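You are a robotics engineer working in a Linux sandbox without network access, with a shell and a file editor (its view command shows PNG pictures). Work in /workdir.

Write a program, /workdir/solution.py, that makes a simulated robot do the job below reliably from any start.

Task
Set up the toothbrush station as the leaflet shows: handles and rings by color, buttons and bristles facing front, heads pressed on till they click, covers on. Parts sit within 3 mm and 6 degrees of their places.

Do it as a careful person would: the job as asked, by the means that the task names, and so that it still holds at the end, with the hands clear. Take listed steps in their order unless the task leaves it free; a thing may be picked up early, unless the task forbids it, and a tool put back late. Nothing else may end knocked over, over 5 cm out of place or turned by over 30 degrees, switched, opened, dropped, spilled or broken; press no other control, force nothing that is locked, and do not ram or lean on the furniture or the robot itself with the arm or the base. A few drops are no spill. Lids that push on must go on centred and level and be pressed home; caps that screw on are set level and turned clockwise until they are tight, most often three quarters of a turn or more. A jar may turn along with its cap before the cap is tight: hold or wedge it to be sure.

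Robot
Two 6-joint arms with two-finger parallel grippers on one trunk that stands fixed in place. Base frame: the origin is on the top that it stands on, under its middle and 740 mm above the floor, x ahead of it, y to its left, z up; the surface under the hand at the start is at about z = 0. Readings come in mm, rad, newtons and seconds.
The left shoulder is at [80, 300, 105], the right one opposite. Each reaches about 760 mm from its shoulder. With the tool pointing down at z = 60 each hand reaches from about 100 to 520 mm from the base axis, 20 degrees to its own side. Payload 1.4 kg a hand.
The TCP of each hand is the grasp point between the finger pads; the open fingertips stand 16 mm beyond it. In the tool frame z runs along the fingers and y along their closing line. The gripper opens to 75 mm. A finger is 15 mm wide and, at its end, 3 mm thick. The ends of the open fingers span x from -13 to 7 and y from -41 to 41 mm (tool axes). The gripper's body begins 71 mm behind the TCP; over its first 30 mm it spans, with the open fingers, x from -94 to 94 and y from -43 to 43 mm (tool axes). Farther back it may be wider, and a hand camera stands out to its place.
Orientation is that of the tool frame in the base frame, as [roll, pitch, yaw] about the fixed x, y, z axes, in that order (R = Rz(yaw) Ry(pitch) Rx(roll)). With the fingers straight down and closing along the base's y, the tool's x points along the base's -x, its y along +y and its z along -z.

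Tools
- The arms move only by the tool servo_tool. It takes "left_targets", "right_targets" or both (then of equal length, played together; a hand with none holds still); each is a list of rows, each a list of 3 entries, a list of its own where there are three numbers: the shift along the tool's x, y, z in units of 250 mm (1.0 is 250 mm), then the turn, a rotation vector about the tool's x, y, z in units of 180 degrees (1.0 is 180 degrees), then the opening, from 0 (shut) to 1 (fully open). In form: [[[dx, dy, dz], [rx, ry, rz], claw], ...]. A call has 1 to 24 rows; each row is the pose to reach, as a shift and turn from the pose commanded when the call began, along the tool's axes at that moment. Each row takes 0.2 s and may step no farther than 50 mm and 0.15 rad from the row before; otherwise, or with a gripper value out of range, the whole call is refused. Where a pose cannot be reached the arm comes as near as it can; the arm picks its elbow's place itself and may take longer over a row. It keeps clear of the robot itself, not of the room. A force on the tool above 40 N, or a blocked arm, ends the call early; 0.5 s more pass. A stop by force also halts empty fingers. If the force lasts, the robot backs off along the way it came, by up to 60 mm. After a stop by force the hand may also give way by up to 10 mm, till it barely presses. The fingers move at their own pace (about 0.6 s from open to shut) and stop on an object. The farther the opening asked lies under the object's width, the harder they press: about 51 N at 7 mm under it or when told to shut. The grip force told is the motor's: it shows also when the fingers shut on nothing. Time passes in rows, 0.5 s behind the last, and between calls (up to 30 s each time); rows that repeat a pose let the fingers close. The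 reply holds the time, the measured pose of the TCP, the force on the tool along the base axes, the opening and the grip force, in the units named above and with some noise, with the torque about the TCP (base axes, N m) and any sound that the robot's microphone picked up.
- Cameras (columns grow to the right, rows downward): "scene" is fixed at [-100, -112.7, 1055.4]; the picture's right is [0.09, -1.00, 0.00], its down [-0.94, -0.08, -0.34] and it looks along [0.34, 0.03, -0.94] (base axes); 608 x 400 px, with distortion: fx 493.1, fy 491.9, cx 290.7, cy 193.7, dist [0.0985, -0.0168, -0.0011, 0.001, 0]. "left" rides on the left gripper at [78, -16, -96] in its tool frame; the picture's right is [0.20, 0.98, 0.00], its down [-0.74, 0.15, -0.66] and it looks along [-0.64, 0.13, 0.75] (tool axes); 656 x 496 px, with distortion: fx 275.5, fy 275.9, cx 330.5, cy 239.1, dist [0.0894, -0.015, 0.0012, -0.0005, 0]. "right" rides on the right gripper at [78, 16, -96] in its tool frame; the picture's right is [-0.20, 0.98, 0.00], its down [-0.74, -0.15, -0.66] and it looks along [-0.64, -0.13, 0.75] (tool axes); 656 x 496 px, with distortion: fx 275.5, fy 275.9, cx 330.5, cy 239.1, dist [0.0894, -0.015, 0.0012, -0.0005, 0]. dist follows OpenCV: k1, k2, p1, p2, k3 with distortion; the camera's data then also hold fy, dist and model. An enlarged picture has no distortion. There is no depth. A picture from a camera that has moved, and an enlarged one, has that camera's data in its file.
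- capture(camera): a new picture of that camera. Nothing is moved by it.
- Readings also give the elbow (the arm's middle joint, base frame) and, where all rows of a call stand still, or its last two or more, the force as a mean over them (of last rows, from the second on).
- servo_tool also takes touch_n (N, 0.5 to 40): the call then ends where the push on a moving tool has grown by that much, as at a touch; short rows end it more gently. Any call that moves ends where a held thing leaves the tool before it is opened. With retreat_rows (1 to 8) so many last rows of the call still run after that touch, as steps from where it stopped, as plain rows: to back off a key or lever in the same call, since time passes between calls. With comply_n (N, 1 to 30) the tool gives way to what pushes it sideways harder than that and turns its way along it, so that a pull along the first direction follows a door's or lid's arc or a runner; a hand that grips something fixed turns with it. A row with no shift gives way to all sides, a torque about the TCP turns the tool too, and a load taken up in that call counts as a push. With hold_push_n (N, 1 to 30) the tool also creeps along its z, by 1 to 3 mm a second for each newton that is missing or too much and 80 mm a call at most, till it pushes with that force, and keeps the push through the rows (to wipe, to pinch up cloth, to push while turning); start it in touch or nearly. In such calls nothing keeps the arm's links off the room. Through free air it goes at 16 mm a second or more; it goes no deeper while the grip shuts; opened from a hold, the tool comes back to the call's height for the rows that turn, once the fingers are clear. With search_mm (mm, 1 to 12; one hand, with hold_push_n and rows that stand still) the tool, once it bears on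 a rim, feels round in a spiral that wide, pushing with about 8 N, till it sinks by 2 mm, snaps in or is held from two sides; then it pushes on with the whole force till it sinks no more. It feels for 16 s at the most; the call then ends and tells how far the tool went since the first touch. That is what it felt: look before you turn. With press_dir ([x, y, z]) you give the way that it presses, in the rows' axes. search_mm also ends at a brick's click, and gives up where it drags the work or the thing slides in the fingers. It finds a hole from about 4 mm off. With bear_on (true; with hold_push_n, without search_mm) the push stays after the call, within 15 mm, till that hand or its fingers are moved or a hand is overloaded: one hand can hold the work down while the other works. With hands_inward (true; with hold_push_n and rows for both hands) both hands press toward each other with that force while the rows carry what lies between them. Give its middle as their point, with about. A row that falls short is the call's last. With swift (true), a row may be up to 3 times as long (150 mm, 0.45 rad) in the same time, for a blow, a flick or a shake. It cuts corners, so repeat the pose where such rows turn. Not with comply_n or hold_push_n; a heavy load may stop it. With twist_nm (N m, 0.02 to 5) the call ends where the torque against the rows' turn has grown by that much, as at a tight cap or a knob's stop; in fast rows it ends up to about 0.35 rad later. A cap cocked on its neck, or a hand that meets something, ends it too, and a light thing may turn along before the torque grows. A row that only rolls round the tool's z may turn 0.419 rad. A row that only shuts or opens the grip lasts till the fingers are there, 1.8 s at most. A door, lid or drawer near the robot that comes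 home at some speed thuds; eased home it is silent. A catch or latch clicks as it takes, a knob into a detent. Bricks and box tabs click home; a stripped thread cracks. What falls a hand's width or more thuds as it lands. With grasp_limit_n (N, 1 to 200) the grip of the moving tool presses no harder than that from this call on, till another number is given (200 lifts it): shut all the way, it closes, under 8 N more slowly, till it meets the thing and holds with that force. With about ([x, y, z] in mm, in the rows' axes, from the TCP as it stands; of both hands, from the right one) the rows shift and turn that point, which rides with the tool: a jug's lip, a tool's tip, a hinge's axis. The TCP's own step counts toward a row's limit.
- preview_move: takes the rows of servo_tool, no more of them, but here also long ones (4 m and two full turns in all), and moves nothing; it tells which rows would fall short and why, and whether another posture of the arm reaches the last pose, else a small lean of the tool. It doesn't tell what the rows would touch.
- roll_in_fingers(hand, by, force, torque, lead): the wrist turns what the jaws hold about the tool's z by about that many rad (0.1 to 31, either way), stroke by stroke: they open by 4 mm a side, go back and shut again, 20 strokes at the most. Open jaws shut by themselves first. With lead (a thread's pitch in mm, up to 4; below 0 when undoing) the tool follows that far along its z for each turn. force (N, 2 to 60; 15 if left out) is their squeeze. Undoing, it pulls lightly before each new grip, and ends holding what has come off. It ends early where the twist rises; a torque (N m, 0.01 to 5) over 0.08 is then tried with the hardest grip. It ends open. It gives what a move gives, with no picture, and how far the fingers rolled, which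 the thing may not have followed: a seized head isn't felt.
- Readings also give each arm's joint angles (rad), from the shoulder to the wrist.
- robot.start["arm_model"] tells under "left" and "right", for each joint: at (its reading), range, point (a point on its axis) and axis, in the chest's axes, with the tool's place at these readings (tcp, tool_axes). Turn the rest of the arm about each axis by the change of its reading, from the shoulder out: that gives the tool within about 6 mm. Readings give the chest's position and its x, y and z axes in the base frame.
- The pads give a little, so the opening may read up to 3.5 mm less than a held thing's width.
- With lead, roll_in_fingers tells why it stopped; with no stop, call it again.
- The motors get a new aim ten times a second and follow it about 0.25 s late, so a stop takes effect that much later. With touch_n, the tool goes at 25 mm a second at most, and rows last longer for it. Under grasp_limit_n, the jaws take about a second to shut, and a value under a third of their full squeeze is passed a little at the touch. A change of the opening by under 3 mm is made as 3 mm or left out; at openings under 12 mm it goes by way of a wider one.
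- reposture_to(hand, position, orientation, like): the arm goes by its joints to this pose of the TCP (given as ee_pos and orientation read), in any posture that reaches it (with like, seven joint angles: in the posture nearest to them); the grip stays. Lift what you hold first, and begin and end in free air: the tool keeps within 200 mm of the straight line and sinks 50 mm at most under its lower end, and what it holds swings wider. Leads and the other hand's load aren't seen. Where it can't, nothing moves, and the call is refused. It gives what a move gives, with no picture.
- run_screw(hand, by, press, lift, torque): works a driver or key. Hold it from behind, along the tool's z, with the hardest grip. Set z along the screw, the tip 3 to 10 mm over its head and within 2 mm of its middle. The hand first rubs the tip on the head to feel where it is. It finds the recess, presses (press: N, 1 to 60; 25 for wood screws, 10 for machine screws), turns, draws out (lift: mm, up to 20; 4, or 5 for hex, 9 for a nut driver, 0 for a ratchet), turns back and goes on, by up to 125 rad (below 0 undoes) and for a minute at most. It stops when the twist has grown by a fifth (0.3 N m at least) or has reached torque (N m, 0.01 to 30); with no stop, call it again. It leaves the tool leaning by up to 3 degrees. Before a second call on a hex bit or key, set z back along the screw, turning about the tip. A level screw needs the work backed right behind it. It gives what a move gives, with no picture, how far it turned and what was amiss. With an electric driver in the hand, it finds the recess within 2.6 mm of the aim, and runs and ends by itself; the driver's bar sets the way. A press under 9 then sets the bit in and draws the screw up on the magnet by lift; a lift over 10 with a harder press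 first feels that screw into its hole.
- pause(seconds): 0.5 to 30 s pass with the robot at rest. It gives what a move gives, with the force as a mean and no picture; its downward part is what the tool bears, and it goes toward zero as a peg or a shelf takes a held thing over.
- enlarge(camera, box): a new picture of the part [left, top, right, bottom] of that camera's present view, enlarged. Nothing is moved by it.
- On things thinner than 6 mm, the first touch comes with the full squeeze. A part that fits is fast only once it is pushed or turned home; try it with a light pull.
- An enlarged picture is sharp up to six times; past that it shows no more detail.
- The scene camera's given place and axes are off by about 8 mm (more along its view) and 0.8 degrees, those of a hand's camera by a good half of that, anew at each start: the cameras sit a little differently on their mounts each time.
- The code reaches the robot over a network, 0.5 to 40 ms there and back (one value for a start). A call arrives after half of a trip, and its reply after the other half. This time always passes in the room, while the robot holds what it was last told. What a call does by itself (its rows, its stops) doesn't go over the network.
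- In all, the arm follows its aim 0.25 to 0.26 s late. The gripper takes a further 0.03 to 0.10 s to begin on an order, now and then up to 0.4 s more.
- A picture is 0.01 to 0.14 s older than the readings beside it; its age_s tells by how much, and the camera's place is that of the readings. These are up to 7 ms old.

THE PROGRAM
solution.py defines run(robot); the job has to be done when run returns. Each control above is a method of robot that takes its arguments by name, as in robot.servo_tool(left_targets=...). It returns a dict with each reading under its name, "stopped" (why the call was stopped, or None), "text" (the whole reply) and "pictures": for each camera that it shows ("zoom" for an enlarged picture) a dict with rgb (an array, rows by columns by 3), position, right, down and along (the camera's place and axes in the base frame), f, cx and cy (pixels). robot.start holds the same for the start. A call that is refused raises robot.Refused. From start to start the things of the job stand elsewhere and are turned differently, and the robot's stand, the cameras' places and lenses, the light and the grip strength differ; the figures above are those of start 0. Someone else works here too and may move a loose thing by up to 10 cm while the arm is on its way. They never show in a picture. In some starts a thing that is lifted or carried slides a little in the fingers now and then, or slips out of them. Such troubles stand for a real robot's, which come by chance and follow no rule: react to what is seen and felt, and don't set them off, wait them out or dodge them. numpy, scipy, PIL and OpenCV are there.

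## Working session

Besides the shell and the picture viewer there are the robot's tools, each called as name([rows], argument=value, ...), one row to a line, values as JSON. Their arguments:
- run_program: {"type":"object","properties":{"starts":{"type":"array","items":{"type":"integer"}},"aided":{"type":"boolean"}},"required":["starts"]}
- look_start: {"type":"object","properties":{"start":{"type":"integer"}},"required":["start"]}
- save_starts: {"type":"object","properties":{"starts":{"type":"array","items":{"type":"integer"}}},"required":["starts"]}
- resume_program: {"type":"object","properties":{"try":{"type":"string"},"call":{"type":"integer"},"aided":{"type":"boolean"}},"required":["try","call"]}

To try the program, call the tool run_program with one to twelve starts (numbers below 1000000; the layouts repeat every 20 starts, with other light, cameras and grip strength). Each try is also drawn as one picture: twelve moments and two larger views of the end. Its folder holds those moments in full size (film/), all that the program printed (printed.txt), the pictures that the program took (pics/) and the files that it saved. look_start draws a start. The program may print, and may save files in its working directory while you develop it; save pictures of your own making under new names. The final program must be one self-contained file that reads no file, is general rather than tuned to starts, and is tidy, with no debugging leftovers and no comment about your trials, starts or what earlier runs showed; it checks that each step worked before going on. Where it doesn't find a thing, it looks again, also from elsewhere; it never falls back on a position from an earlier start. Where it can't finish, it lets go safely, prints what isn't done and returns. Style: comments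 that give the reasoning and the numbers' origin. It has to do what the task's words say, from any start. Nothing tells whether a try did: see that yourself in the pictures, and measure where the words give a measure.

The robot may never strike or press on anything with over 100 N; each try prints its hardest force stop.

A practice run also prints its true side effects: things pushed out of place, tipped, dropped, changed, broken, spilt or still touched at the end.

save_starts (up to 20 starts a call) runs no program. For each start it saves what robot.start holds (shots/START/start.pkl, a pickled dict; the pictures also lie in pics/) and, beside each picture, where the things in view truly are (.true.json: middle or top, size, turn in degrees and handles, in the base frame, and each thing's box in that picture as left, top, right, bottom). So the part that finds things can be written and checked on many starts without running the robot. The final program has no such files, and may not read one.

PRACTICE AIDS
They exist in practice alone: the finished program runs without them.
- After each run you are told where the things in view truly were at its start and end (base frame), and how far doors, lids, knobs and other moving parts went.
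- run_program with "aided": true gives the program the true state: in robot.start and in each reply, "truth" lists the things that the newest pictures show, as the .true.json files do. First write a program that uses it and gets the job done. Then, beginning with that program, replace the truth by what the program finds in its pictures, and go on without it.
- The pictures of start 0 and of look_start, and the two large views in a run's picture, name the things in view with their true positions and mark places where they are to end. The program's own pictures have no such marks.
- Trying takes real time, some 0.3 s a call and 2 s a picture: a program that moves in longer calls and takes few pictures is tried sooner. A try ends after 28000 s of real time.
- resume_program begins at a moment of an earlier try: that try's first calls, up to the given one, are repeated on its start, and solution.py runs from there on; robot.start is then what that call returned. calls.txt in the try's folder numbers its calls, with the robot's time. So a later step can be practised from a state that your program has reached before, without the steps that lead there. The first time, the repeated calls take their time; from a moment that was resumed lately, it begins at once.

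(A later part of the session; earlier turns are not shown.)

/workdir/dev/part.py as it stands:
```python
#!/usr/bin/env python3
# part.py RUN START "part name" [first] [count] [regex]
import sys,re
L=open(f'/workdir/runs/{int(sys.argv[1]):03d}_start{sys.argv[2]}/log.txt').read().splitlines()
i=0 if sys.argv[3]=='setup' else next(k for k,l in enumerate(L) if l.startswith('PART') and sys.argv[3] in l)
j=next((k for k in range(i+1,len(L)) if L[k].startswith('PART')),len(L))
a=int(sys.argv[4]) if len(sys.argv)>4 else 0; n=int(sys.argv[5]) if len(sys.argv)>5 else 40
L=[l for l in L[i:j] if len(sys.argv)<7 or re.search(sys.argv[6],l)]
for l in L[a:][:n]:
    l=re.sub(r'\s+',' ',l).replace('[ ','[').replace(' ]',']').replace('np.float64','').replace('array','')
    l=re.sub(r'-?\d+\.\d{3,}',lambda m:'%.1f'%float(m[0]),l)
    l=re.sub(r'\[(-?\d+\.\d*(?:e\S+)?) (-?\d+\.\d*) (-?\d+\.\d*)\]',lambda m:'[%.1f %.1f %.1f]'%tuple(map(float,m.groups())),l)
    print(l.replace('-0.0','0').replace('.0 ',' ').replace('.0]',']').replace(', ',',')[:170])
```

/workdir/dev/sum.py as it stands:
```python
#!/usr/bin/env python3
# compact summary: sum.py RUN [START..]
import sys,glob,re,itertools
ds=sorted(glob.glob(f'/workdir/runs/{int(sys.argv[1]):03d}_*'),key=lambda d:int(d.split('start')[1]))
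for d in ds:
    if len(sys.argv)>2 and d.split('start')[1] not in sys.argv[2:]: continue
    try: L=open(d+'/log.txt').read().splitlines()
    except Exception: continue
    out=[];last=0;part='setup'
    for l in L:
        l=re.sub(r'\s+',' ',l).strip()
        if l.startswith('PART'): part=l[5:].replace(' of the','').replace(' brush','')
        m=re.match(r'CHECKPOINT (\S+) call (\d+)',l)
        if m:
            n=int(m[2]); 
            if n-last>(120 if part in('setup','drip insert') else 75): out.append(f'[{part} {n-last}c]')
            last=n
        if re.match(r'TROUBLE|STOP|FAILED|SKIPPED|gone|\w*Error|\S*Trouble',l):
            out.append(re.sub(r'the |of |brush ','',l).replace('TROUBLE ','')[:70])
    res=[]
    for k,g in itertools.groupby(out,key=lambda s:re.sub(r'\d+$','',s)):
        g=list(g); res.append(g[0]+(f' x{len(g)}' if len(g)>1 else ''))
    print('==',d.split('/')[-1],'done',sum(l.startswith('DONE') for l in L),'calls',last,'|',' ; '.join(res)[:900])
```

run_program(starts=[121,122,123,124,125,126,127,128,129,130,131,132], aided=true)

```text
start 121: the program ran to its end; ended at 1517 s after 1220 calls; force stops 0; side effects: none; picture: runs/042_start121/film.png
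truly, at the start (base frame, mm): toothbrush station middle [275.0, -80.0, 18.0], turned -16.0 degrees; drip insert middle [235.0, -459.0, 12.0], turned -82.0 degrees; rinsing tumbler middle [320.0, -529.0, 40.0], turned 113.0 degrees; travel toothpaste middle [320.0, -376.0, 47.0], turned -82.0 degrees; floss pot middle [309.0, -437.0, 21.0], turned 26.0 degrees; blue brush handle middle [403.0, 160.0, 74.0], turned -90.0 degrees; blue name ring middle [282.0, 220.0, 9.0], turned -90.0 degrees; bristle cover middle [212.0, 283.0, 19.0], turned 11.0 degrees; pink brush handle middle [403.0, 280.0, 74.0], turned -90.0 degrees; pink name ring middle [276.0, 107.0, 9.0], turned -73.0 degrees; bristle cover middle [225.0, 220.0, 19.0], turned -90.0 degrees; green brush handle middle [403.0, 100.0, 74.0], turned -90.0 degrees; green name ring middle [282.0, 280.0, 9.0], turned -90.0 degrees; bristle cover middle [225.0, 160.0, 19.0], turned -90.0 degrees; orange brush handle middle [403.0, 220.0, 74.0], turned -90.0 degrees; orange name ring middle [288.0, 175.0, 9.0], turned 151.0 degrees
truly, at the end (base frame, mm): toothbrush station middle [208.0, -21.0, 18.0], turned 180.0 degrees; drip insert middle [208.0, 9.0, 20.0], turned 180.0 degrees; rinsing tumbler middle [262.0, 9.0, 52.0], turned 155.0 degrees; travel toothpaste middle [201.0, 10.0, 59.0], turned -1.0 degrees; floss pot middle [147.0, 10.0, 33.0], turned 76.0 degrees; blue brush handle middle [304.0, -59.0, 82.0], turned 180.0 degrees; blue name ring middle [304.0, -59.0, 129.0], turned 158.0 degrees; bristle cover middle [112.0, -54.0, 188.0], turned 178.0 degrees; pink brush handle middle [240.0, -58.0, 82.0], turned 180.0 degrees; pink name ring middle [240.0, -58.0, 129.0], turned -127.0 degrees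; bristle cover middle [175.0, -54.0, 188.0], turned 179.0 degrees; green brush handle middle [176.0, -59.0, 82.0], turned 179.0 degrees; green name ring middle [176.0, -59.0, 129.0], turned 166.0 degrees; bristle cover middle [303.0, -56.0, 188.0], turned 180.0 degrees; orange brush handle middle [112.0, -58.0, 82.0], turned 179.0 degrees; orange name ring middle [112.0, -59.0, 129.0], turned 85.0 degrees
The station is set up.

start 122: the program ran to its end; ended at 1467 s after 1217 calls; force stops 0; side effects: none; picture: runs/042_start122/film.png
truly, at the start (base frame, mm): toothbrush station middle [303.0, -217.0, 18.0], turned -91.0 degrees; drip insert middle [236.0, -555.0, 12.0], turned -82.0 degrees; rinsing tumbler middle [341.0, -608.0, 40.0], turned -82.0 degrees; travel toothpaste middle [323.0, -473.0, 47.0], turned -82.0 degrees; blue brush handle middle [401.0, 65.0, 74.0], turned -88.0 degrees; blue name ring middle [279.0, 122.0, 9.0], turned -88.0 degrees; bristle cover middle [220.0, 180.0, 19.0], turned -88.0 degrees; pink brush handle middle [398.0, 185.0, 74.0], turned -88.0 degrees; pink name ring middle [282.0, 2.0, 9.0], turned -88.0 degrees; bristle cover middle [206.0, 128.0, 19.0], turned 37.0 degrees; green brush handle middle [403.0, 5.0, 74.0], turned -88.0 degrees; green name ring middle [266.0, 164.0, 9.0], turned 104.0 degrees; bristle cover middle [223.0, 80.0, 19.0], turned -124.0 degrees; orange brush handle middle [400.0, 125.0, 74.0], turned -88.0 degrees; orange name ring middle [280.0, 62.0, 9.0], turned -88.0 degrees; bristle cover middle [225.0, 1.0, 19.0], turned -88.0 degrees
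truly, at the end (base frame, mm): toothbrush station middle [210.0, -115.0, 18.0], turned -179.0 degrees; drip insert middle [209.0, -85.0, 20.0], turned -179.0 degrees; rinsing tumbler middle [263.0, -83.0, 52.0], turned -15.0 degrees; travel toothpaste middle [203.0, -85.0, 59.0], turned 1.0 degrees; floss pot middle [149.0, -86.0, 33.0], turned -32.0 degrees; blue brush handle middle [306.0, -151.0, 82.0], turned -179.0 degrees; blue name ring middle [306.0, -151.0, 129.0], turned -92.0 degrees; bristle cover middle [243.0, -149.0, 188.0], turned 180.0 degrees; pink brush handle middle [243.0, -152.0, 82.0], turned -178.0 degrees; pink name ring middle [243.0, -152.0, 129.0], turned -124.0 degrees; bristle cover middle [114.0, -151.0, 188.0], turned 0.0 degrees; green brush handle middle [178.0, -154.0, 82.0], turned -180.0 degrees; green name ring middle [178.0, -154.0, 129.0], turned 19.0 degrees; bristle cover middle [305.0, -147.0, 188.0], turned 179.0 degrees; orange brush handle middle [115.0, -155.0, 82.0], turned -179.0 degrees; orange name ring middle [115.0, -156.0, 129.0], turned -128.0 degrees
The station is set up.

start 123: the program ran to its end; ended at 1382 s after 1127 calls; force stops 0; side effects: none; picture: runs/042_start123/film.png
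truly, at the start (base frame, mm): toothbrush station middle [292.0, -64.0, 18.0], turned 164.0 degrees; drip insert middle [232.0, -452.0, 12.0], turned -95.0 degrees; rinsing tumbler middle [323.0, -526.0, 40.0], turned -95.0 degrees; travel toothpaste middle [335.0, -391.0, 47.0], turned -95.0 degrees; floss pot middle [329.0, -457.0, 21.0], turned -95.0 degrees; blue brush handle middle [403.0, 160.0, 74.0], turned -90.0 degrees; blue name ring middle [282.0, 220.0, 9.0], turned -90.0 degrees; bristle cover middle [227.0, 295.0, 19.0], turned -26.0 degrees; pink brush handle middle [403.0, 280.0, 74.0], turned -90.0 degrees; pink name ring middle [282.0, 100.0, 9.0], turned -90.0 degrees; bristle cover middle [244.0, 213.0, 19.0], turned 129.0 degrees; green brush handle middle [403.0, 100.0, 74.0], turned -90.0 degrees; green name ring middle [270.0, 291.0, 9.0], turned 34.0 degrees; bristle cover middle [225.0, 160.0, 19.0], turned -90.0 degrees; orange brush handle middle [403.0, 220.0, 74.0], turned -90.0 degrees; orange name ring middle [282.0, 160.0, 9.0], turned -90.0 degrees
truly, at the end (base frame, mm): toothbrush station middle [205.0, -21.0, 18.0], turned -179.0 degrees; drip insert middle [204.0, 9.0, 20.0], turned -179.0 degrees; rinsing tumbler middle [259.0, 11.0, 52.0], turned -51.0 degrees; travel toothpaste middle [197.0, 9.0, 59.0], turned 0.0 degrees; floss pot middle [143.0, 9.0, 33.0], turned -47.0 degrees; blue brush handle middle [301.0, -58.0, 82.0], turned -179.0 degrees; blue name ring middle [301.0, -57.0, 129.0], turned 154.0 degrees; bristle cover middle [109.0, -56.0, 188.0], turned 179.0 degrees; pink brush handle middle [237.0, -59.0, 82.0], turned 180.0 degrees; pink name ring middle [237.0, -58.0, 129.0], turned -132.0 degrees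; bristle cover middle [237.0, -56.0, 188.0], turned 0.0 degrees; green brush handle middle [173.0, -60.0, 82.0], turned 179.0 degrees; green name ring middle [173.0, -60.0, 129.0], turned -136.0 degrees; bristle cover middle [302.0, -55.0, 188.0], turned 180.0 degrees; orange brush handle middle [109.0, -60.0, 82.0], turned -179.0 degrees; orange name ring middle [109.0, -61.0, 129.0], turned -151.0 degrees
The station is set up.

start 124: the program ran to its end; ended at 1472 s after 1248 calls; force stops 0; side effects: none; picture: runs/042_start124/film.png
truly, at the start (base frame, mm): toothbrush station middle [282.0, -116.0, 18.0], turned -120.0 degrees; drip insert middle [231.0, -459.0, 12.0], turned -86.0 degrees; rinsing tumbler middle [332.0, -518.0, 40.0], turned -86.0 degrees; travel toothpaste middle [322.0, -382.0, 47.0], turned -86.0 degrees; floss pot middle [327.0, -448.0, 21.0], turned -86.0 degrees; blue brush handle middle [403.0, 160.0, 74.0], turned -90.0 degrees; blue name ring middle [282.0, 220.0, 9.0], turned -90.0 degrees; bristle cover middle [225.0, 280.0, 19.0], turned -90.0 degrees; pink brush handle middle [403.0, 280.0, 74.0], turned -90.0 degrees; pink name ring middle [282.0, 100.0, 9.0], turned -90.0 degrees; bristle cover middle [225.0, 220.0, 19.0], turned -90.0 degrees; green brush handle middle [403.0, 100.0, 74.0], turned -90.0 degrees; green name ring middle [270.0, 282.0, 9.0], turned 138.0 degrees; bristle cover middle [225.0, 160.0, 19.0], turned -90.0 degrees; orange brush handle middle [403.0, 220.0, 74.0], turned -90.0 degrees; orange name ring middle [282.0, 160.0, 9.0], turned -90.0 degrees
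truly, at the end (base frame, mm): toothbrush station middle [220.0, -19.0, 18.0], turned -178.0 degrees; drip insert middle [220.0, 11.0, 20.0], turned -178.0 degrees; rinsing tumbler middle [274.0, 14.0, 52.0], turned -61.0 degrees; travel toothpaste middle [213.0, 12.0, 59.0], turned -180.0 degrees; floss pot middle [160.0, 11.0, 33.0], turned -45.0 degrees; blue brush handle middle [317.0, -53.0, 82.0], turned -179.0 degrees; blue name ring middle [317.0, -54.0, 129.0], turned 158.0 degrees; bristle cover middle [125.0, -56.0, 188.0], turned -179.0 degrees; pink brush handle middle [253.0, -55.0, 82.0], turned -179.0 degrees; pink name ring middle [253.0, -55.0, 129.0], turned -135.0 degrees; bristle cover middle [189.0, -53.0, 188.0], turned -178.0 degrees; green brush handle middle [188.0, -57.0, 82.0], turned -177.0 degrees; green name ring middle [188.0, -57.0, 129.0], turned 20.0 degrees; bristle cover middle [315.0, -50.0, 188.0], turned -178.0 degrees; orange brush handle middle [125.0, -59.0, 82.0], turned -179.0 degrees; orange name ring middle [124.0, -59.0, 129.0], turned -151.0 degrees
The station is set up.

start 125: the program ran to its end; ended at 1551 s after 1296 calls; force stops 0; side effects: none; picture: runs/042_start125/film.png
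truly, at the start (base frame, mm): toothbrush station middle [306.0, -85.0, 18.0], turned 103.0 degrees; drip insert middle [239.0, -412.0, 12.0], turned -105.0 degrees; rinsing tumbler middle [294.0, -491.0, 40.0], turned 62.0 degrees; travel toothpaste middle [351.0, -370.0, 47.0], turned -105.0 degrees; floss pot middle [334.0, -434.0, 21.0], turned -105.0 degrees; blue brush handle middle [403.0, 210.0, 74.0], turned -90.0 degrees; blue name ring middle [282.0, 270.0, 9.0], turned -90.0 degrees; bristle cover middle [225.0, 330.0, 19.0], turned -90.0 degrees; pink brush handle middle [403.0, 330.0, 74.0], turned -90.0 degrees; pink name ring middle [290.0, 159.0, 9.0], turned -128.0 degrees; bristle cover middle [225.0, 270.0, 19.0], turned -90.0 degrees; green brush handle middle [403.0, 150.0, 74.0], turned -90.0 degrees; green name ring middle [282.0, 330.0, 9.0], turned -90.0 degrees; bristle cover middle [225.0, 210.0, 19.0], turned -90.0 degrees; orange brush handle middle [403.0, 270.0, 74.0], turned -90.0 degrees; orange name ring middle [282.0, 210.0, 9.0], turned -90.0 degrees
truly, at the end (base frame, mm): toothbrush station middle [223.0, 32.0, 18.0], turned 177.0 degrees; drip insert middle [224.0, 62.0, 20.0], turned 177.0 degrees; rinsing tumbler middle [278.0, 60.0, 52.0], turned 95.0 degrees; travel toothpaste middle [218.0, 62.0, 59.0], turned -5.0 degrees; floss pot middle [163.0, 65.0, 33.0], turned -94.0 degrees; blue brush handle middle [318.0, -11.0, 82.0], turned 176.0 degrees; blue name ring middle [318.0, -11.0, 129.0], turned 160.0 degrees; bristle cover middle [126.0, 3.0, 188.0], turned 177.0 degrees; pink brush handle middle [254.0, -8.0, 82.0], turned 175.0 degrees; pink name ring middle [254.0, -8.0, 129.0], turned 166.0 degrees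; bristle cover middle [191.0, 0.0, 188.0], turned 178.0 degrees; green brush handle middle [190.0, -4.0, 82.0], turned 177.0 degrees; green name ring middle [190.0, -5.0, 129.0], turned 158.0 degrees; bristle cover middle [317.0, -8.0, 188.0], turned 176.0 degrees; orange brush handle middle [126.0, -1.0, 82.0], turned 178.0 degrees; orange name ring middle [126.0, -1.0, 129.0], turned -143.0 degrees
The station is set up.

start 126: the program ran to its end; ended at 1526 s after 1293 calls; force stops 0; side effects: none; picture: runs/042_start126/film.png
truly, at the start (base frame, mm): toothbrush station middle [277.0, -86.0, 18.0], turned -78.0 degrees; drip insert middle [236.0, -399.0, 12.0], turned -93.0 degrees; rinsing tumbler middle [330.0, -469.0, 40.0], turned -93.0 degrees; travel toothpaste middle [336.0, -333.0, 47.0], turned -93.0 degrees; floss pot middle [333.0, -399.0, 21.0], turned -93.0 degrees; blue brush handle middle [403.0, 210.0, 74.0], turned -90.0 degrees; blue name ring middle [282.0, 270.0, 9.0], turned -90.0 degrees; bristle cover middle [225.0, 330.0, 19.0], turned -90.0 degrees; pink brush handle middle [403.0, 330.0, 74.0], turned -90.0 degrees; pink name ring middle [282.0, 150.0, 9.0], turned -90.0 degrees; bristle cover middle [225.0, 270.0, 19.0], turned -90.0 degrees; green brush handle middle [403.0, 150.0, 74.0], turned -90.0 degrees; green name ring middle [270.0, 340.0, 9.0], turned 147.0 degrees; bristle cover middle [211.0, 195.0, 19.0], turned -116.0 degrees; orange brush handle middle [403.0, 270.0, 74.0], turned -90.0 degrees; orange name ring middle [282.0, 210.0, 9.0], turned -90.0 degrees
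truly, at the end (base frame, mm): toothbrush station middle [215.0, 28.0, 18.0], turned 178.0 degrees; drip insert middle [216.0, 58.0, 20.0], turned 178.0 degrees; rinsing tumbler middle [270.0, 57.0, 52.0], turned -56.0 degrees; travel toothpaste middle [209.0, 59.0, 59.0], turned 178.0 degrees; floss pot middle [156.0, 60.0, 33.0], turned -101.0 degrees; blue brush handle middle [310.0, -13.0, 82.0], turned 177.0 degrees; blue name ring middle [310.0, -13.0, 129.0], turned 159.0 degrees; bristle cover middle [119.0, -4.0, 188.0], turned 177.0 degrees; pink brush handle middle [246.0, -11.0, 82.0], turned 177.0 degrees; pink name ring middle [247.0, -11.0, 129.0], turned -127.0 degrees; bristle cover middle [183.0, -5.0, 188.0], turned 177.0 degrees; green brush handle middle [182.0, -9.0, 82.0], turned 178.0 degrees; green name ring middle [181.0, -8.0, 129.0], turned -36.0 degrees; bristle cover middle [245.0, -6.0, 188.0], turned 178.0 degrees; orange brush handle middle [118.0, -7.0, 82.0], turned 178.0 degrees; orange name ring middle [118.0, -7.0, 129.0], turned -163.0 degrees
The station is set up.

start 127: the program ran to its end; ended at 1159 s after 912 calls; force stops 1, the hardest at 104 N; side effects: tb head is still touched; picture: runs/042_start127/film.png
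truly, at the start (base frame, mm): toothbrush station middle [267.0, -64.0, 18.0], turned -175.0 degrees; drip insert middle [233.0, -441.0, 12.0], turned -90.0 degrees; rinsing tumbler middle [330.0, -507.0, 40.0], turned -90.0 degrees; travel toothpaste middle [331.0, -371.0, 47.0], turned -90.0 degrees; floss pot middle [330.0, -437.0, 21.0], turned -90.0 degrees; blue brush handle middle [403.0, 160.0, 74.0], turned -90.0 degrees; blue name ring middle [282.0, 220.0, 9.0], turned -90.0 degrees; bristle cover middle [218.0, 298.0, 19.0], turned 98.0 degrees; pink brush handle middle [403.0, 280.0, 74.0], turned -90.0 degrees; pink name ring middle [282.0, 100.0, 9.0], turned -90.0 degrees; bristle cover middle [225.0, 220.0, 19.0], turned -90.0 degrees; green brush handle middle [403.0, 100.0, 74.0], turned -90.0 degrees; green name ring middle [282.0, 280.0, 9.0], turned -90.0 degrees; bristle cover middle [216.0, 145.0, 19.0], turned 100.0 degrees; orange brush handle middle [403.0, 220.0, 74.0], turned -90.0 degrees; orange name ring middle [282.0, 160.0, 9.0], turned -90.0 degrees
truly, at the end (base frame, mm): toothbrush station middle [188.0, -145.0, 18.0], turned 165.0 degrees; drip insert middle [233.0, -441.0, 12.0], turned -90.0 degrees; rinsing tumbler middle [330.0, -507.0, 40.0], turned -90.0 degrees; travel toothpaste middle [331.0, -371.0, 47.0], turned -90.0 degrees; floss pot middle [330.0, -437.0, 21.0], turned -90.0 degrees; blue brush handle middle [271.0, -205.0, 82.0], turned 157.0 degrees; blue name ring middle [271.0, -204.0, 129.0], turned 139.0 degrees; bristle cover middle [331.0, 187.0, 19.0], turned -1.0 degrees; pink brush handle middle [210.0, -190.0, 82.0], turned 155.0 degrees; pink name ring middle [211.0, -191.0, 129.0], turned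 -122.0 degrees; bristle cover middle [224.0, -10.0, 10.0], turned -135.0 degrees; green brush handle middle [151.0, -178.0, 82.0], turned 156.0 degrees; green name ring middle [154.0, -181.0, 129.0], turned 178.0 degrees; bristle cover middle [272.0, -201.0, 188.0], turned -26.0 degrees; orange brush handle middle [86.0, -156.0, 82.0], turned 169.0 degrees; orange name ring middle [85.0, -156.0, 129.0], turned -118.0 degrees
Stopped: the right arm finds no clear way.
Couldn't clear the right hand: the right arm finds no clear way.
Not done: cover of the orange brush, drip insert, tumbler, toothpaste, floss.

start 128: the program ran to its end; ended at 1570 s after 1266 calls; force stops 0; side effects: none; picture: runs/042_start128/film.png
truly, at the start (base frame, mm): toothbrush station middle [293.0, -147.0, 18.0], turned -76.0 degrees; drip insert middle [239.0, -423.0, 12.0], turned -94.0 degrees; rinsing tumbler middle [332.0, -495.0, 40.0], turned -94.0 degrees; travel toothpaste middle [340.0, -359.0, 47.0], turned -94.0 degrees; floss pot middle [336.0, -425.0, 21.0], turned -94.0 degrees; blue brush handle middle [403.0, 160.0, 74.0], turned -90.0 degrees; blue name ring middle [282.0, 220.0, 9.0], turned -90.0 degrees; bristle cover middle [225.0, 280.0, 19.0], turned -90.0 degrees; pink brush handle middle [403.0, 280.0, 74.0], turned -90.0 degrees; pink name ring middle [282.0, 100.0, 9.0], turned -90.0 degrees; bristle cover middle [225.0, 220.0, 19.0], turned -90.0 degrees; green brush handle middle [403.0, 100.0, 74.0], turned -90.0 degrees; green name ring middle [274.0, 298.0, 9.0], turned -157.0 degrees; bristle cover middle [225.0, 160.0, 19.0], turned -90.0 degrees; orange brush handle middle [403.0, 220.0, 74.0], turned -90.0 degrees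; orange name ring middle [269.0, 174.0, 9.0], turned -172.0 degrees
truly, at the end (base frame, mm): toothbrush station middle [211.0, -16.0, 18.0], turned 177.0 degrees; drip insert middle [213.0, 14.0, 20.0], turned 177.0 degrees; rinsing tumbler middle [267.0, 10.0, 52.0], turned -66.0 degrees; travel toothpaste middle [206.0, 15.0, 59.0], turned -5.0 degrees; floss pot middle [153.0, 17.0, 33.0], turned -72.0 degrees; blue brush handle middle [305.0, -59.0, 82.0], turned 174.0 degrees; blue name ring middle [306.0, -59.0, 129.0], turned 153.0 degrees; bristle cover middle [113.0, -45.0, 188.0], turned 175.0 degrees; pink brush handle middle [241.0, -55.0, 82.0], turned 176.0 degrees; pink name ring middle [241.0, -55.0, 129.0], turned -136.0 degrees; bristle cover middle [176.0, -49.0, 188.0], turned 177.0 degrees; green brush handle middle [177.0, -52.0, 82.0], turned 177.0 degrees; green name ring middle [176.0, -52.0, 129.0], turned -166.0 degrees; bristle cover middle [306.0, -56.0, 188.0], turned 176.0 degrees; orange brush handle middle [114.0, -49.0, 82.0], turned 176.0 degrees; orange name ring middle [114.0, -49.0, 129.0], turned 121.0 degrees
The station is set up.

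start 129: the program ran to its end; ended at 1388 s after 1117 calls; force stops 0; side effects: none; picture: runs/042_start129/film.png
truly, at the start (base frame, mm): toothbrush station middle [246.0, -135.0, 18.0], turned -83.0 degrees; drip insert middle [232.0, -427.0, 12.0], turned -89.0 degrees; rinsing tumbler middle [330.0, -492.0, 40.0], turned -89.0 degrees; travel toothpaste middle [329.0, -356.0, 47.0], turned -89.0 degrees; floss pot middle [230.0, -563.0, 17.0], turned -31.0 degrees; blue brush handle middle [403.0, 160.0, 74.0], turned -90.0 degrees; blue name ring middle [282.0, 220.0, 9.0], turned -90.0 degrees; bristle cover middle [225.0, 280.0, 19.0], turned -90.0 degrees; pink brush handle middle [403.0, 280.0, 74.0], turned -90.0 degrees; pink name ring middle [282.0, 100.0, 9.0], turned -90.0 degrees; bristle cover middle [225.0, 220.0, 19.0], turned -90.0 degrees; green brush handle middle [403.0, 100.0, 74.0], turned -90.0 degrees; green name ring middle [282.0, 280.0, 9.0], turned -90.0 degrees; bristle cover middle [227.0, 174.0, 19.0], turned 0.0 degrees; orange brush handle middle [403.0, 220.0, 74.0], turned -90.0 degrees; orange name ring middle [282.0, 160.0, 9.0], turned -90.0 degrees
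truly, at the end (base frame, mm): toothbrush station middle [210.0, -18.0, 18.0], turned -179.0 degrees; drip insert middle [211.0, 12.0, 20.0], turned -179.0 degrees; rinsing tumbler middle [266.0, 13.0, 52.0], turned -45.0 degrees; travel toothpaste middle [204.0, 12.0, 59.0], turned 180.0 degrees; floss pot middle [150.0, 12.0, 33.0], turned 41.0 degrees; blue brush handle middle [307.0, -55.0, 82.0], turned -179.0 degrees; blue name ring middle [307.0, -55.0, 129.0], turned 164.0 degrees; bristle cover middle [114.0, -53.0, 188.0], turned -179.0 degrees; pink brush handle middle [243.0, -56.0, 82.0], turned -178.0 degrees; pink name ring middle [243.0, -55.0, 129.0], turned -142.0 degrees; bristle cover middle [179.0, -53.0, 188.0], turned -179.0 degrees; green brush handle middle [179.0, -57.0, 82.0], turned 180.0 degrees; green name ring middle [178.0, -57.0, 129.0], turned 163.0 degrees; bristle cover middle [243.0, -53.0, 188.0], turned 1.0 degrees; orange brush handle middle [116.0, -58.0, 82.0], turned -179.0 degrees; orange name ring middle [116.0, -58.0, 129.0], turned 179.0 degrees
The station is set up.

start 130: the program ran to its end; ended at 1546 s after 1367 calls; force stops 0; side effects: none; picture: runs/042_start130/film.png
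truly, at the start (base frame, mm): toothbrush station middle [275.0, -107.0, 18.0], turned 153.0 degrees; drip insert middle [245.0, -436.0, 12.0], turned 97.0 degrees; rinsing tumbler middle [334.0, -502.0, 40.0], turned -89.0 degrees; travel toothpaste middle [331.0, -366.0, 47.0], turned -89.0 degrees; floss pot middle [332.0, -432.0, 21.0], turned -89.0 degrees; blue brush handle middle [401.0, 169.0, 74.0], turned -90.0 degrees; blue name ring middle [280.0, 228.0, 9.0], turned -90.0 degrees; bristle cover middle [223.0, 288.0, 19.0], turned -90.0 degrees; pink brush handle middle [401.0, 289.0, 74.0], turned -90.0 degrees; pink name ring middle [271.0, 118.0, 9.0], turned -81.0 degrees; bristle cover middle [223.0, 228.0, 19.0], turned -90.0 degrees; green brush handle middle [401.0, 109.0, 74.0], turned -90.0 degrees; green name ring middle [280.0, 288.0, 9.0], turned -90.0 degrees; bristle cover middle [223.0, 168.0, 19.0], turned -90.0 degrees; orange brush handle middle [401.0, 229.0, 74.0], turned -90.0 degrees; orange name ring middle [280.0, 168.0, 9.0], turned -90.0 degrees
truly, at the end (base frame, mm): toothbrush station middle [214.0, -18.0, 18.0], turned -177.0 degrees; drip insert middle [213.0, 12.0, 20.0], turned -177.0 degrees; rinsing tumbler middle [268.0, 16.0, 52.0], turned -57.0 degrees; travel toothpaste middle [208.0, 11.0, 59.0], turned 4.0 degrees; floss pot middle [152.0, 9.0, 33.0], turned -39.0 degrees; blue brush handle middle [312.0, -50.0, 82.0], turned -178.0 degrees; blue name ring middle [312.0, -51.0, 129.0], turned 159.0 degrees; bristle cover middle [120.0, -57.0, 188.0], turned -177.0 degrees; pink brush handle middle [248.0, -54.0, 82.0], turned -176.0 degrees; pink name ring middle [248.0, -53.0, 129.0], turned -133.0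 degrees; bristle cover middle [184.0, -53.0, 188.0], turned -177.0 degrees; green brush handle middle [185.0, -57.0, 82.0], turned -177.0 degrees; green name ring middle [185.0, -57.0, 129.0], turned 164.0 degrees; bristle cover middle [311.0, -47.0, 188.0], turned -177.0 degrees; orange brush handle middle [120.0, -61.0, 82.0], turned -177.0 degrees; orange name ring middle [120.0, -61.0, 129.0], turned -150.0 degrees
The station is set up.

start 131: the program ran to its end; ended at 1442 s after 1173 calls; force stops 0; side effects: none; picture: runs/042_start131/film.png
truly, at the start (base frame, mm): toothbrush station middle [213.0, -154.0, 18.0], turned -90.0 degrees; drip insert middle [189.0, -454.0, 12.0], turned -87.0 degrees; rinsing tumbler middle [265.0, -531.0, 40.0], turned 21.0 degrees; travel toothpaste middle [281.0, -378.0, 47.0], turned -87.0 degrees; floss pot middle [285.0, -444.0, 21.0], turned -87.0 degrees; blue brush handle middle [353.0, 160.0, 74.0], turned -90.0 degrees; blue name ring middle [231.0, 236.0, 9.0], turned -3.0 degrees; bristle cover middle [175.0, 280.0, 19.0], turned -90.0 degrees; pink brush handle middle [353.0, 280.0, 74.0], turned -90.0 degrees; pink name ring middle [232.0, 100.0, 9.0], turned -90.0 degrees; bristle cover middle [175.0, 220.0, 19.0], turned -90.0 degrees; green brush handle middle [353.0, 100.0, 74.0], turned -90.0 degrees; green name ring middle [234.0, 294.0, 9.0], turned -134.0 degrees; bristle cover middle [175.0, 160.0, 19.0], turned -90.0 degrees; orange brush handle middle [353.0, 220.0, 74.0], turned -90.0 degrees; orange name ring middle [220.0, 172.0, 9.0], turned 105.0 degrees
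truly, at the end (base frame, mm): toothbrush station middle [212.0, -21.0, 18.0], turned -177.0 degrees; drip insert middle [209.0, 9.0, 20.0], turned -177.0 degrees; rinsing tumbler middle [265.0, 13.0, 52.0], turned 96.0 degrees; travel toothpaste middle [203.0, 9.0, 59.0], turned 3.0 degrees; floss pot middle [149.0, 6.0, 33.0], turned 5.0 degrees; blue brush handle middle [309.0, -53.0, 82.0], turned -177.0 degrees; blue name ring middle [309.0, -53.0, 129.0], turned -128.0 degrees; bristle cover middle [117.0, -61.0, 188.0], turned -177.0 degrees; pink brush handle middle [246.0, -57.0, 82.0], turned -177.0 degrees; pink name ring middle [246.0, -57.0, 129.0], turned -86.0 degrees; bristle cover middle [183.0, -57.0, 188.0], turned -177.0 degrees; green brush handle middle [182.0, -61.0, 82.0], turned -177.0 degrees; green name ring middle [182.0, -61.0, 129.0], turned 60.0 degrees; bristle cover middle [310.0, -50.0, 188.0], turned -178.0 degrees; orange brush handle middle [118.0, -64.0, 82.0], turned -177.0 degrees; orange name ring middle [118.0, -64.0, 129.0], turned 100.0 degrees
The station is set up.

start 132: the program ran to its end; ended at 1367 s after 1158 calls; force stops 0; side effects: none; picture: runs/042_start132/film.png
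truly, at the start (base frame, mm): toothbrush station middle [274.0, -131.0, 18.0], turned -101.0 degrees; drip insert middle [240.0, -430.0, 12.0], turned -90.0 degrees; rinsing tumbler middle [337.0, -496.0, 40.0], turned -90.0 degrees; travel toothpaste middle [337.0, -360.0, 47.0], turned -90.0 degrees; floss pot middle [335.0, -565.0, 17.0], turned -56.0 degrees; blue brush handle middle [403.0, 160.0, 74.0], turned -90.0 degrees; blue name ring middle [282.0, 220.0, 9.0], turned -90.0 degrees; bristle cover middle [225.0, 280.0, 19.0], turned -90.0 degrees; pink brush handle middle [403.0, 280.0, 74.0], turned -90.0 degrees; pink name ring middle [282.0, 100.0, 9.0], turned -90.0 degrees; bristle cover middle [225.0, 220.0, 19.0], turned -90.0 degrees; green brush handle middle [403.0, 100.0, 74.0], turned -90.0 degrees; green name ring middle [282.0, 280.0, 9.0], turned -90.0 degrees; bristle cover middle [225.0, 160.0, 19.0], turned -90.0 degrees; orange brush handle middle [403.0, 220.0, 74.0], turned -90.0 degrees; orange name ring middle [282.0, 160.0, 9.0], turned -90.0 degrees
truly, at the end (base frame, mm): toothbrush station middle [208.0, -15.0, 18.0], turned -178.0 degrees; drip insert middle [206.0, 15.0, 20.0], turned -178.0 degrees; rinsing tumbler middle [260.0, 17.0, 52.0], turned -48.0 degrees; travel toothpaste middle [200.0, 15.0, 59.0], turned -180.0 degrees; floss pot middle [147.0, 14.0, 33.0], turned 6.0 degrees; blue brush handle middle [305.0, -50.0, 82.0], turned -178.0 degrees; blue name ring middle [305.0, -49.0, 129.0], turned 158.0 degrees; bristle cover middle [113.0, -53.0, 188.0], turned -179.0 degrees; pink brush handle middle [242.0, -52.0, 82.0], turned -179.0 degrees; pink name ring middle [242.0, -52.0, 129.0], turned -135.0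 degrees; bristle cover middle [177.0, -51.0, 188.0], turned -180.0 degrees; green brush handle middle [177.0, -54.0, 82.0], turned -179.0 degrees; green name ring middle [178.0, -54.0, 129.0], turned 164.0 degrees; bristle cover middle [306.0, -47.0, 188.0], turned -179.0 degrees; orange brush handle middle [114.0, -56.0, 82.0], turned -178.0 degrees; orange name ring middle [114.0, -55.0, 129.0], turned -148.0 degrees
The station is set up.
```

```bash
cd /workdir; python3 dev/sum.py 042 | cut -c1-700; python3 dev/fin.py 042; python3 dev/yawh.py 042 | grep -B1 "^  " | grep -v "^--"; python3 dev/drift.py 42 | head -8;  python3 dev/drift.py 42 | tail -1
```

```text
== 042_start121 done 20 calls 1219 | [setup 144c] ; [head blue 77c] ; cover green can't be reached from this side 823 ; cover orange can't be reached from this side 870
== 042_start122 done 20 calls 1216 | [pink handle 76c] ; gone ['head green brush'] 295 ; drip insert isn't where it was 946
== 042_start123 done 20 calls 1126 | 
== 042_start124 done 20 calls 1247 | gone ['head pink brush'] 335 ; gone ['head blue brush', 'head orange brush'] 459 ; tumbler isn't where it was 1049
== 042_start125 done 20 calls 1295 | gone ['head pink brush'] 326 ; head green doesn't sit right 656 ; [head green 83c] ; [cover blue 92c]
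== 042_start126 done 20 calls 1292 | gone ['head pink brush'] 346 x2 ; tumbler doesn't go onto its place 1079 ; [tumbler 153c]
== 042_start127 done 15 calls 912 | orange ring isn't where it was 386 ; right arm finds no clear way 772 x2 ; cover orange can't be reached from this side 777 ; STOP call 822 right stopped in row 8 (right hand): force on tool passe ; station can't be found 841 ; FAILED cover orange station can't be found ; right arm finds no clear way 873 ; there is no free place for cover orange 873 ; right arm finds no clear way 885 x2 ; FAILED cover orange right arm finds no clear way ; right arm finds no clear way 901 x4 ; FAILED cover orange right arm finds no clear way ; STOPPED Traceback (most recent call last): ; <run_path>.Trouble: right arm finds no clear way
== 042_start128 done 20 calls 1265 | [setup 132c] ; gone ['head blue brush', 'head green brush', 'head orange brush'] 388 ; gone ['head blue brush', 'head pink brush', 'head green brush'] 443 ; gone ['head orange brush'] 519 ; drip insert slipped out fingers 962 ; [toothpaste 81c]
== 042_start129 done 20 calls 1116 | cover green isn't where it was 706
== 042_start130 done 20 calls 1366 | [head blue 89c] ; [cover orange 79c] ; [drip insert 210c] ; [toothpaste 81c]
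== 042_start131 done 20 calls 1172 | [setup 139c] ; gone ['head pink brush', 'head green brush'] 356 ; gone ['head blue brush', 'head pink brush'] 449 ; cover orange can't be reached from this side 814
== 042_start132 done 20 calls 1157 | 
start121 handle:0/+0/0,1/+0/0,0/-1/0,1/-1/0 cover:1/+0/0,2/-1/0,1/-2/0 insert:0/+0/0 tumbler:2/+0/0 paste:2/-1/0 floss:2/+0/0
start122 handle:1/+0/0,1/+1/0,1/-1/0,0/+0/0 cover:2/-2/0,0/-1/0,1/-1/0,1/-1/0 insert:1/+0/0 tumbler:3/+0/0 paste:1/+0/0 floss:1/+0/0
start123 handle:1/+0/0,1/-1/0,1/-2/0,1/+0/0 cover:1/-1/0,1/-1/0,0/+0/0,1/-2/0 insert:1/+0/0 tumbler:2/+0/0 paste:2/-1/0 floss:2/+0/0
start124 handle:1/-1/0,1/-1/0,2/+1/0,1/-1/0 cover:2/+0/0,1/-1/0,2/+0/0,1/-1/0 insert:1/+0/0 tumbler:2/+0/0 paste:2/-2/0 floss:3/+0/0
start125 handle:1/-1/0,1/-2/0,1/+0/0,1/+1/0 cover:1/-1/0,2/+1/0,1/+0/0 insert:1/+0/0,1/+0/0 tumbler:3/+0/0 paste:1/-2/0 floss:2/+0/0
start126 handle:1/-1/0,0/-1/0,0/+0/0,0/+0/0 cover:2/+0/0,1/-1/0,1/-1/0 insert:0/+0/0 tumbler:2/+0/0 paste:2/+0/0 floss:1/+0/0
start127 handle:2/-8/0,1/-10/0,11/-8/12+4,1/+4/0 cover:2/-11/0,7/+33/1+1 insert: tumbler: paste: floss:
start128 handle:0/-3/0,1/-1/0,0/+0/0,1/-1/0 cover:1/-1/0,1/+0/0,1/-2/0 insert:1/+0/0 tumbler:2/+0/0 paste:2/-2/0 floss:0/+0/0
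start129 handle:1/+0/0,1/+1/0,1/-1/0,1/+0/0 cover:1/-2/0,1/+0/0,0/+0/0,1/+0/0 insert:2/+0/0 tumbler:1/+0/0 paste:1/-1/0 floss:1/+0/0
start130 handle:1/-1/0,0/+1/0,1/+0/0,0/+0/0 cover:1/+0/0,1/+0/0,0/+0/0 insert:1/+0/0 tumbler:2/+0/0 paste:1/+1/0 floss:1/+0/0
start131 handle:1/+0/0,0/+0/0,0/+0/0,0/+0/0 cover:1/-1/0,1/+0/0,1/+0/0 insert:2/+0/0 tumbler:2/+0/0 paste:2/+0/0 floss:2/+0/0
start132 handle:0/+0/0,1/-1/0,0/-1/0,1/+0/0 cover:1/-1/0,0/-2/0,0/-1/0 insert:1/+0/0 tumbler:3/+0/0 paste:2/-2/0 floss:2/+0/0
042_start123
    green +0@203(green handle) -2@601(head green)
042_start124
    green -1@228(green handle) +1@674(head green)
042_start125
    blue +0@140(blue handle) +2@539(head blue) -1@820(cover blue)
    pink +0@177(pink handle) -2@849(cover pink)
    green +0@225(green handle) -2@655(head green) +0@674(head green)
042_start127
    blue -1@118(blue handle) -8@824(cover orange)
    pink -1@150(pink handle) -8@824(cover orange) -10@869(cover orange)
    green +0@184(green handle) -7@821(cover orange) -9@824(cover orange) -6@841(cover orange) -9@869(cover orange)
    orange +0@225(orange handle) +9@824(cover orange) +4@833(cover orange)
042_start128
    blue -1@166(blue handle) -3@776(cover blue)
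('121', 'pink', 5, 0.7, -1, -2.9)
('132', 'green', 4, 0.7, -1, -2.7)
('121', 'orange', 5, 1.5, 0, -1.8)
('124', 'green', 5, 0.3, -1, -3.3)
('127', 'pink', 6, 0.3, -1, -1.4)
('131', 'pink', 3, -0.3, 1, -0.2)
('122', 'orange', 4, 1.2, 0, -2.6)
('126', 'green', 5, -1.1, 0, -1.2)
48 [ 0.3375  -1.04375] [0.68026496 1.45199665] -0.28940679506353534
```

```bash
cd /workdir; python3 dev/part.py 042 127 "cover of the orange" 0 70 | cut -c1-220
```

```text
PART cover of the orange brush
 restage right cover of the orange brush 4.3 ((180.0),(46.0)) [237 115.8 4] -150.0
 TROUBLE the right arm finds no clear way 772
 restage right cover of the orange brush 3.4 ((180.0),(46.0)) [237 115.8 4] -150.0
 TROUBLE the right arm finds no clear way 773
 restage left cover of the orange brush 3.2 ((180.0),(22.0)) [303 181.8 4] 180.0
 round 1 of 1 [-1.3 -1.2 1.2] [0 0 0.1] [] 0.2 776
 examine cover of the orange brush [210 301.6 1.7] -81.4 0.4 moved [-1.2 2.9 -2.6] [0.3 0.2 -1.2] 1 False 777
 TROUBLE the cover of the orange brush can't be reached from this side 777
 restage left cover of the orange brush 5.3 ((90.0),(2.0)) [303 159.8 4] -90.0
 round 1 of 1 [-0.8 -0.6 1.6] [0 0 0] [] 0.1 779
 examine cover of the orange brush [210.2 302 1.2] -80.3 0.5 moved [0.2 0.3 -0.5] [0.1 0 1] 1 False 780
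 examine cover of the orange brush [210.3 301.8 1.3] -80.4 0.3 moved [0.1 -0.2 0.1] [-0.1 0 -0.1] 0.99 False 783
 gripped 21.8 [0.3 -0.2 0.9] ((9.1),(1.1)) 38
 examine cover of the orange brush [207.9 300.8 45.7] -79.3 3.6 moved [-0.7 -1.6 3.6] [-1.4 3 1] 0.95 False 789
 round 0 of 0 [0 0 0] [0 0 0] [] 0 791
 examine cover of the orange brush [303.3 192.4 51.7] -89.7 7.3 moved [-0.2 0.1 0.1] [-0.2 0.8 0.5] 0.88 False 792
 plan 3.67 ((90.0),(34.0)) ((-91.0),(34.1))
 round 1 of 1 [-1.8 -0.6 1.6] [-0.1 0 -0.1] [] 0.2 802
 examine cover of the orange brush [308.7 180.7 3.4] -88.8 0.1 moved [1.1 0.5 -0.6] [0.1 0 0.2] 0.89 False 803
 examine cover of the orange brush [313.1 182 0.5] -92.8 0.3 moved [4.4 1.2 -2.9] [-0.4 0.1 -4] 0.85 True 808
 gripped 21.8 [-0.1 -0.1 0.9] ((-2.9),(33.7)) 38
 examine cover of the orange brush [300.3 187.4 36.4] -92.8 2.3 moved [-2.6 -1 2.4] [-0.8 -0.5 0.1] 0.73 True 814
 post ((1.26),([39.34,-114.31,260.42]),((78.8),(56.0)))
 round 0 of 5 [3.4 -11 -3.7] [-0.1 -0.1 -0.2] [] 0 818
 round 0 of 5 [3.9 -11.2 -4.9] [-0.1 0.1 -0.2] [] 0 818
 round 0 of 5 [-5 0.2 0.6] [-0.1 0.3 -0.3] [] 0 818
 round 0 of 5 [-2 12.8 1.4] [0.1 0.1 0.5] [] 0 818
 round 0 of 5 [-2.2 1.2 -7.5] [0 0.1 0.1] [] 0 818
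 round 0 of 5 [1.1 -11.7 -3.3] [-0.1 -0.1 -0.3] [] 0 818
 round 0 of 5 [5 -10 -5.9] [-0.1 0 -0.2] [] 0 818
 watch [0.4 1.2 0.2] 0.3 819
 STOP call 822 right stopped in row 8 (right hand): the force on the tool passed its limit at 104 N (the readings are from after the stop); the commanded pose is now the 
 WAY [0.98,-0.53,2.05,1.07,1.44,0.05] [163.4 -105.1 179]
 WAY [0.79,-0.23,1.83,1.29,1.32,-0.63] [216.2 -120.8 173.5]
 AT [0.84,-0.29,1.82,1.34,1.19,-0.48]
 sight right [0,0,0,0,0,0,0,0,8,8,8,8,8,13] [272.1 -114.9 0] [1.32 0.07 -0.21 -1.02 1.67 -2.44]
 post ((1.1),([21.83,-92.59,210.97]),((64.9),(56.0)))
 round 0 of 5 [10 -0.6 3.6] [-0.3 -0.2 0.3] [] 0 830
 round 0 of 5 [6.8 -1.2 -0.1] [-0.4 -0.3 0.4] [] 0 830
 round 2 of 5 [13.2 14.9 0.1] [-0.2 -0.3 1.1] [] 0 830
 round 2 of 5 [13.3 14.9 0.1] [-0.2 -0.3 1] [] 0 830
 round 0 of 5 [13.2 3 2.1] [-0.3 -0.3 0.4] [] 0 830
 round 0 of 5 [-1 -6.9 1.7] [-0.3 0 -0.2] [] 0 830
 round 0 of 5 [10.2 -7.8 -0.8] [-0.1 0 0.2] [] 0 830
 watch [1.8 -3.1 0.2] 0.24 831
 TROUBLE the station can't be found 841
FAILED cover of the orange brush the station can't be found
 TRUTH [('station',190,-145,18,165,0),('cover',302,186,52,87,4)]
CHECKPOINT p15f call 841 clock None {'servo_tool': (465,2468),'capture': (83,167),'enlarge': (293,556)} cpu 171
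```

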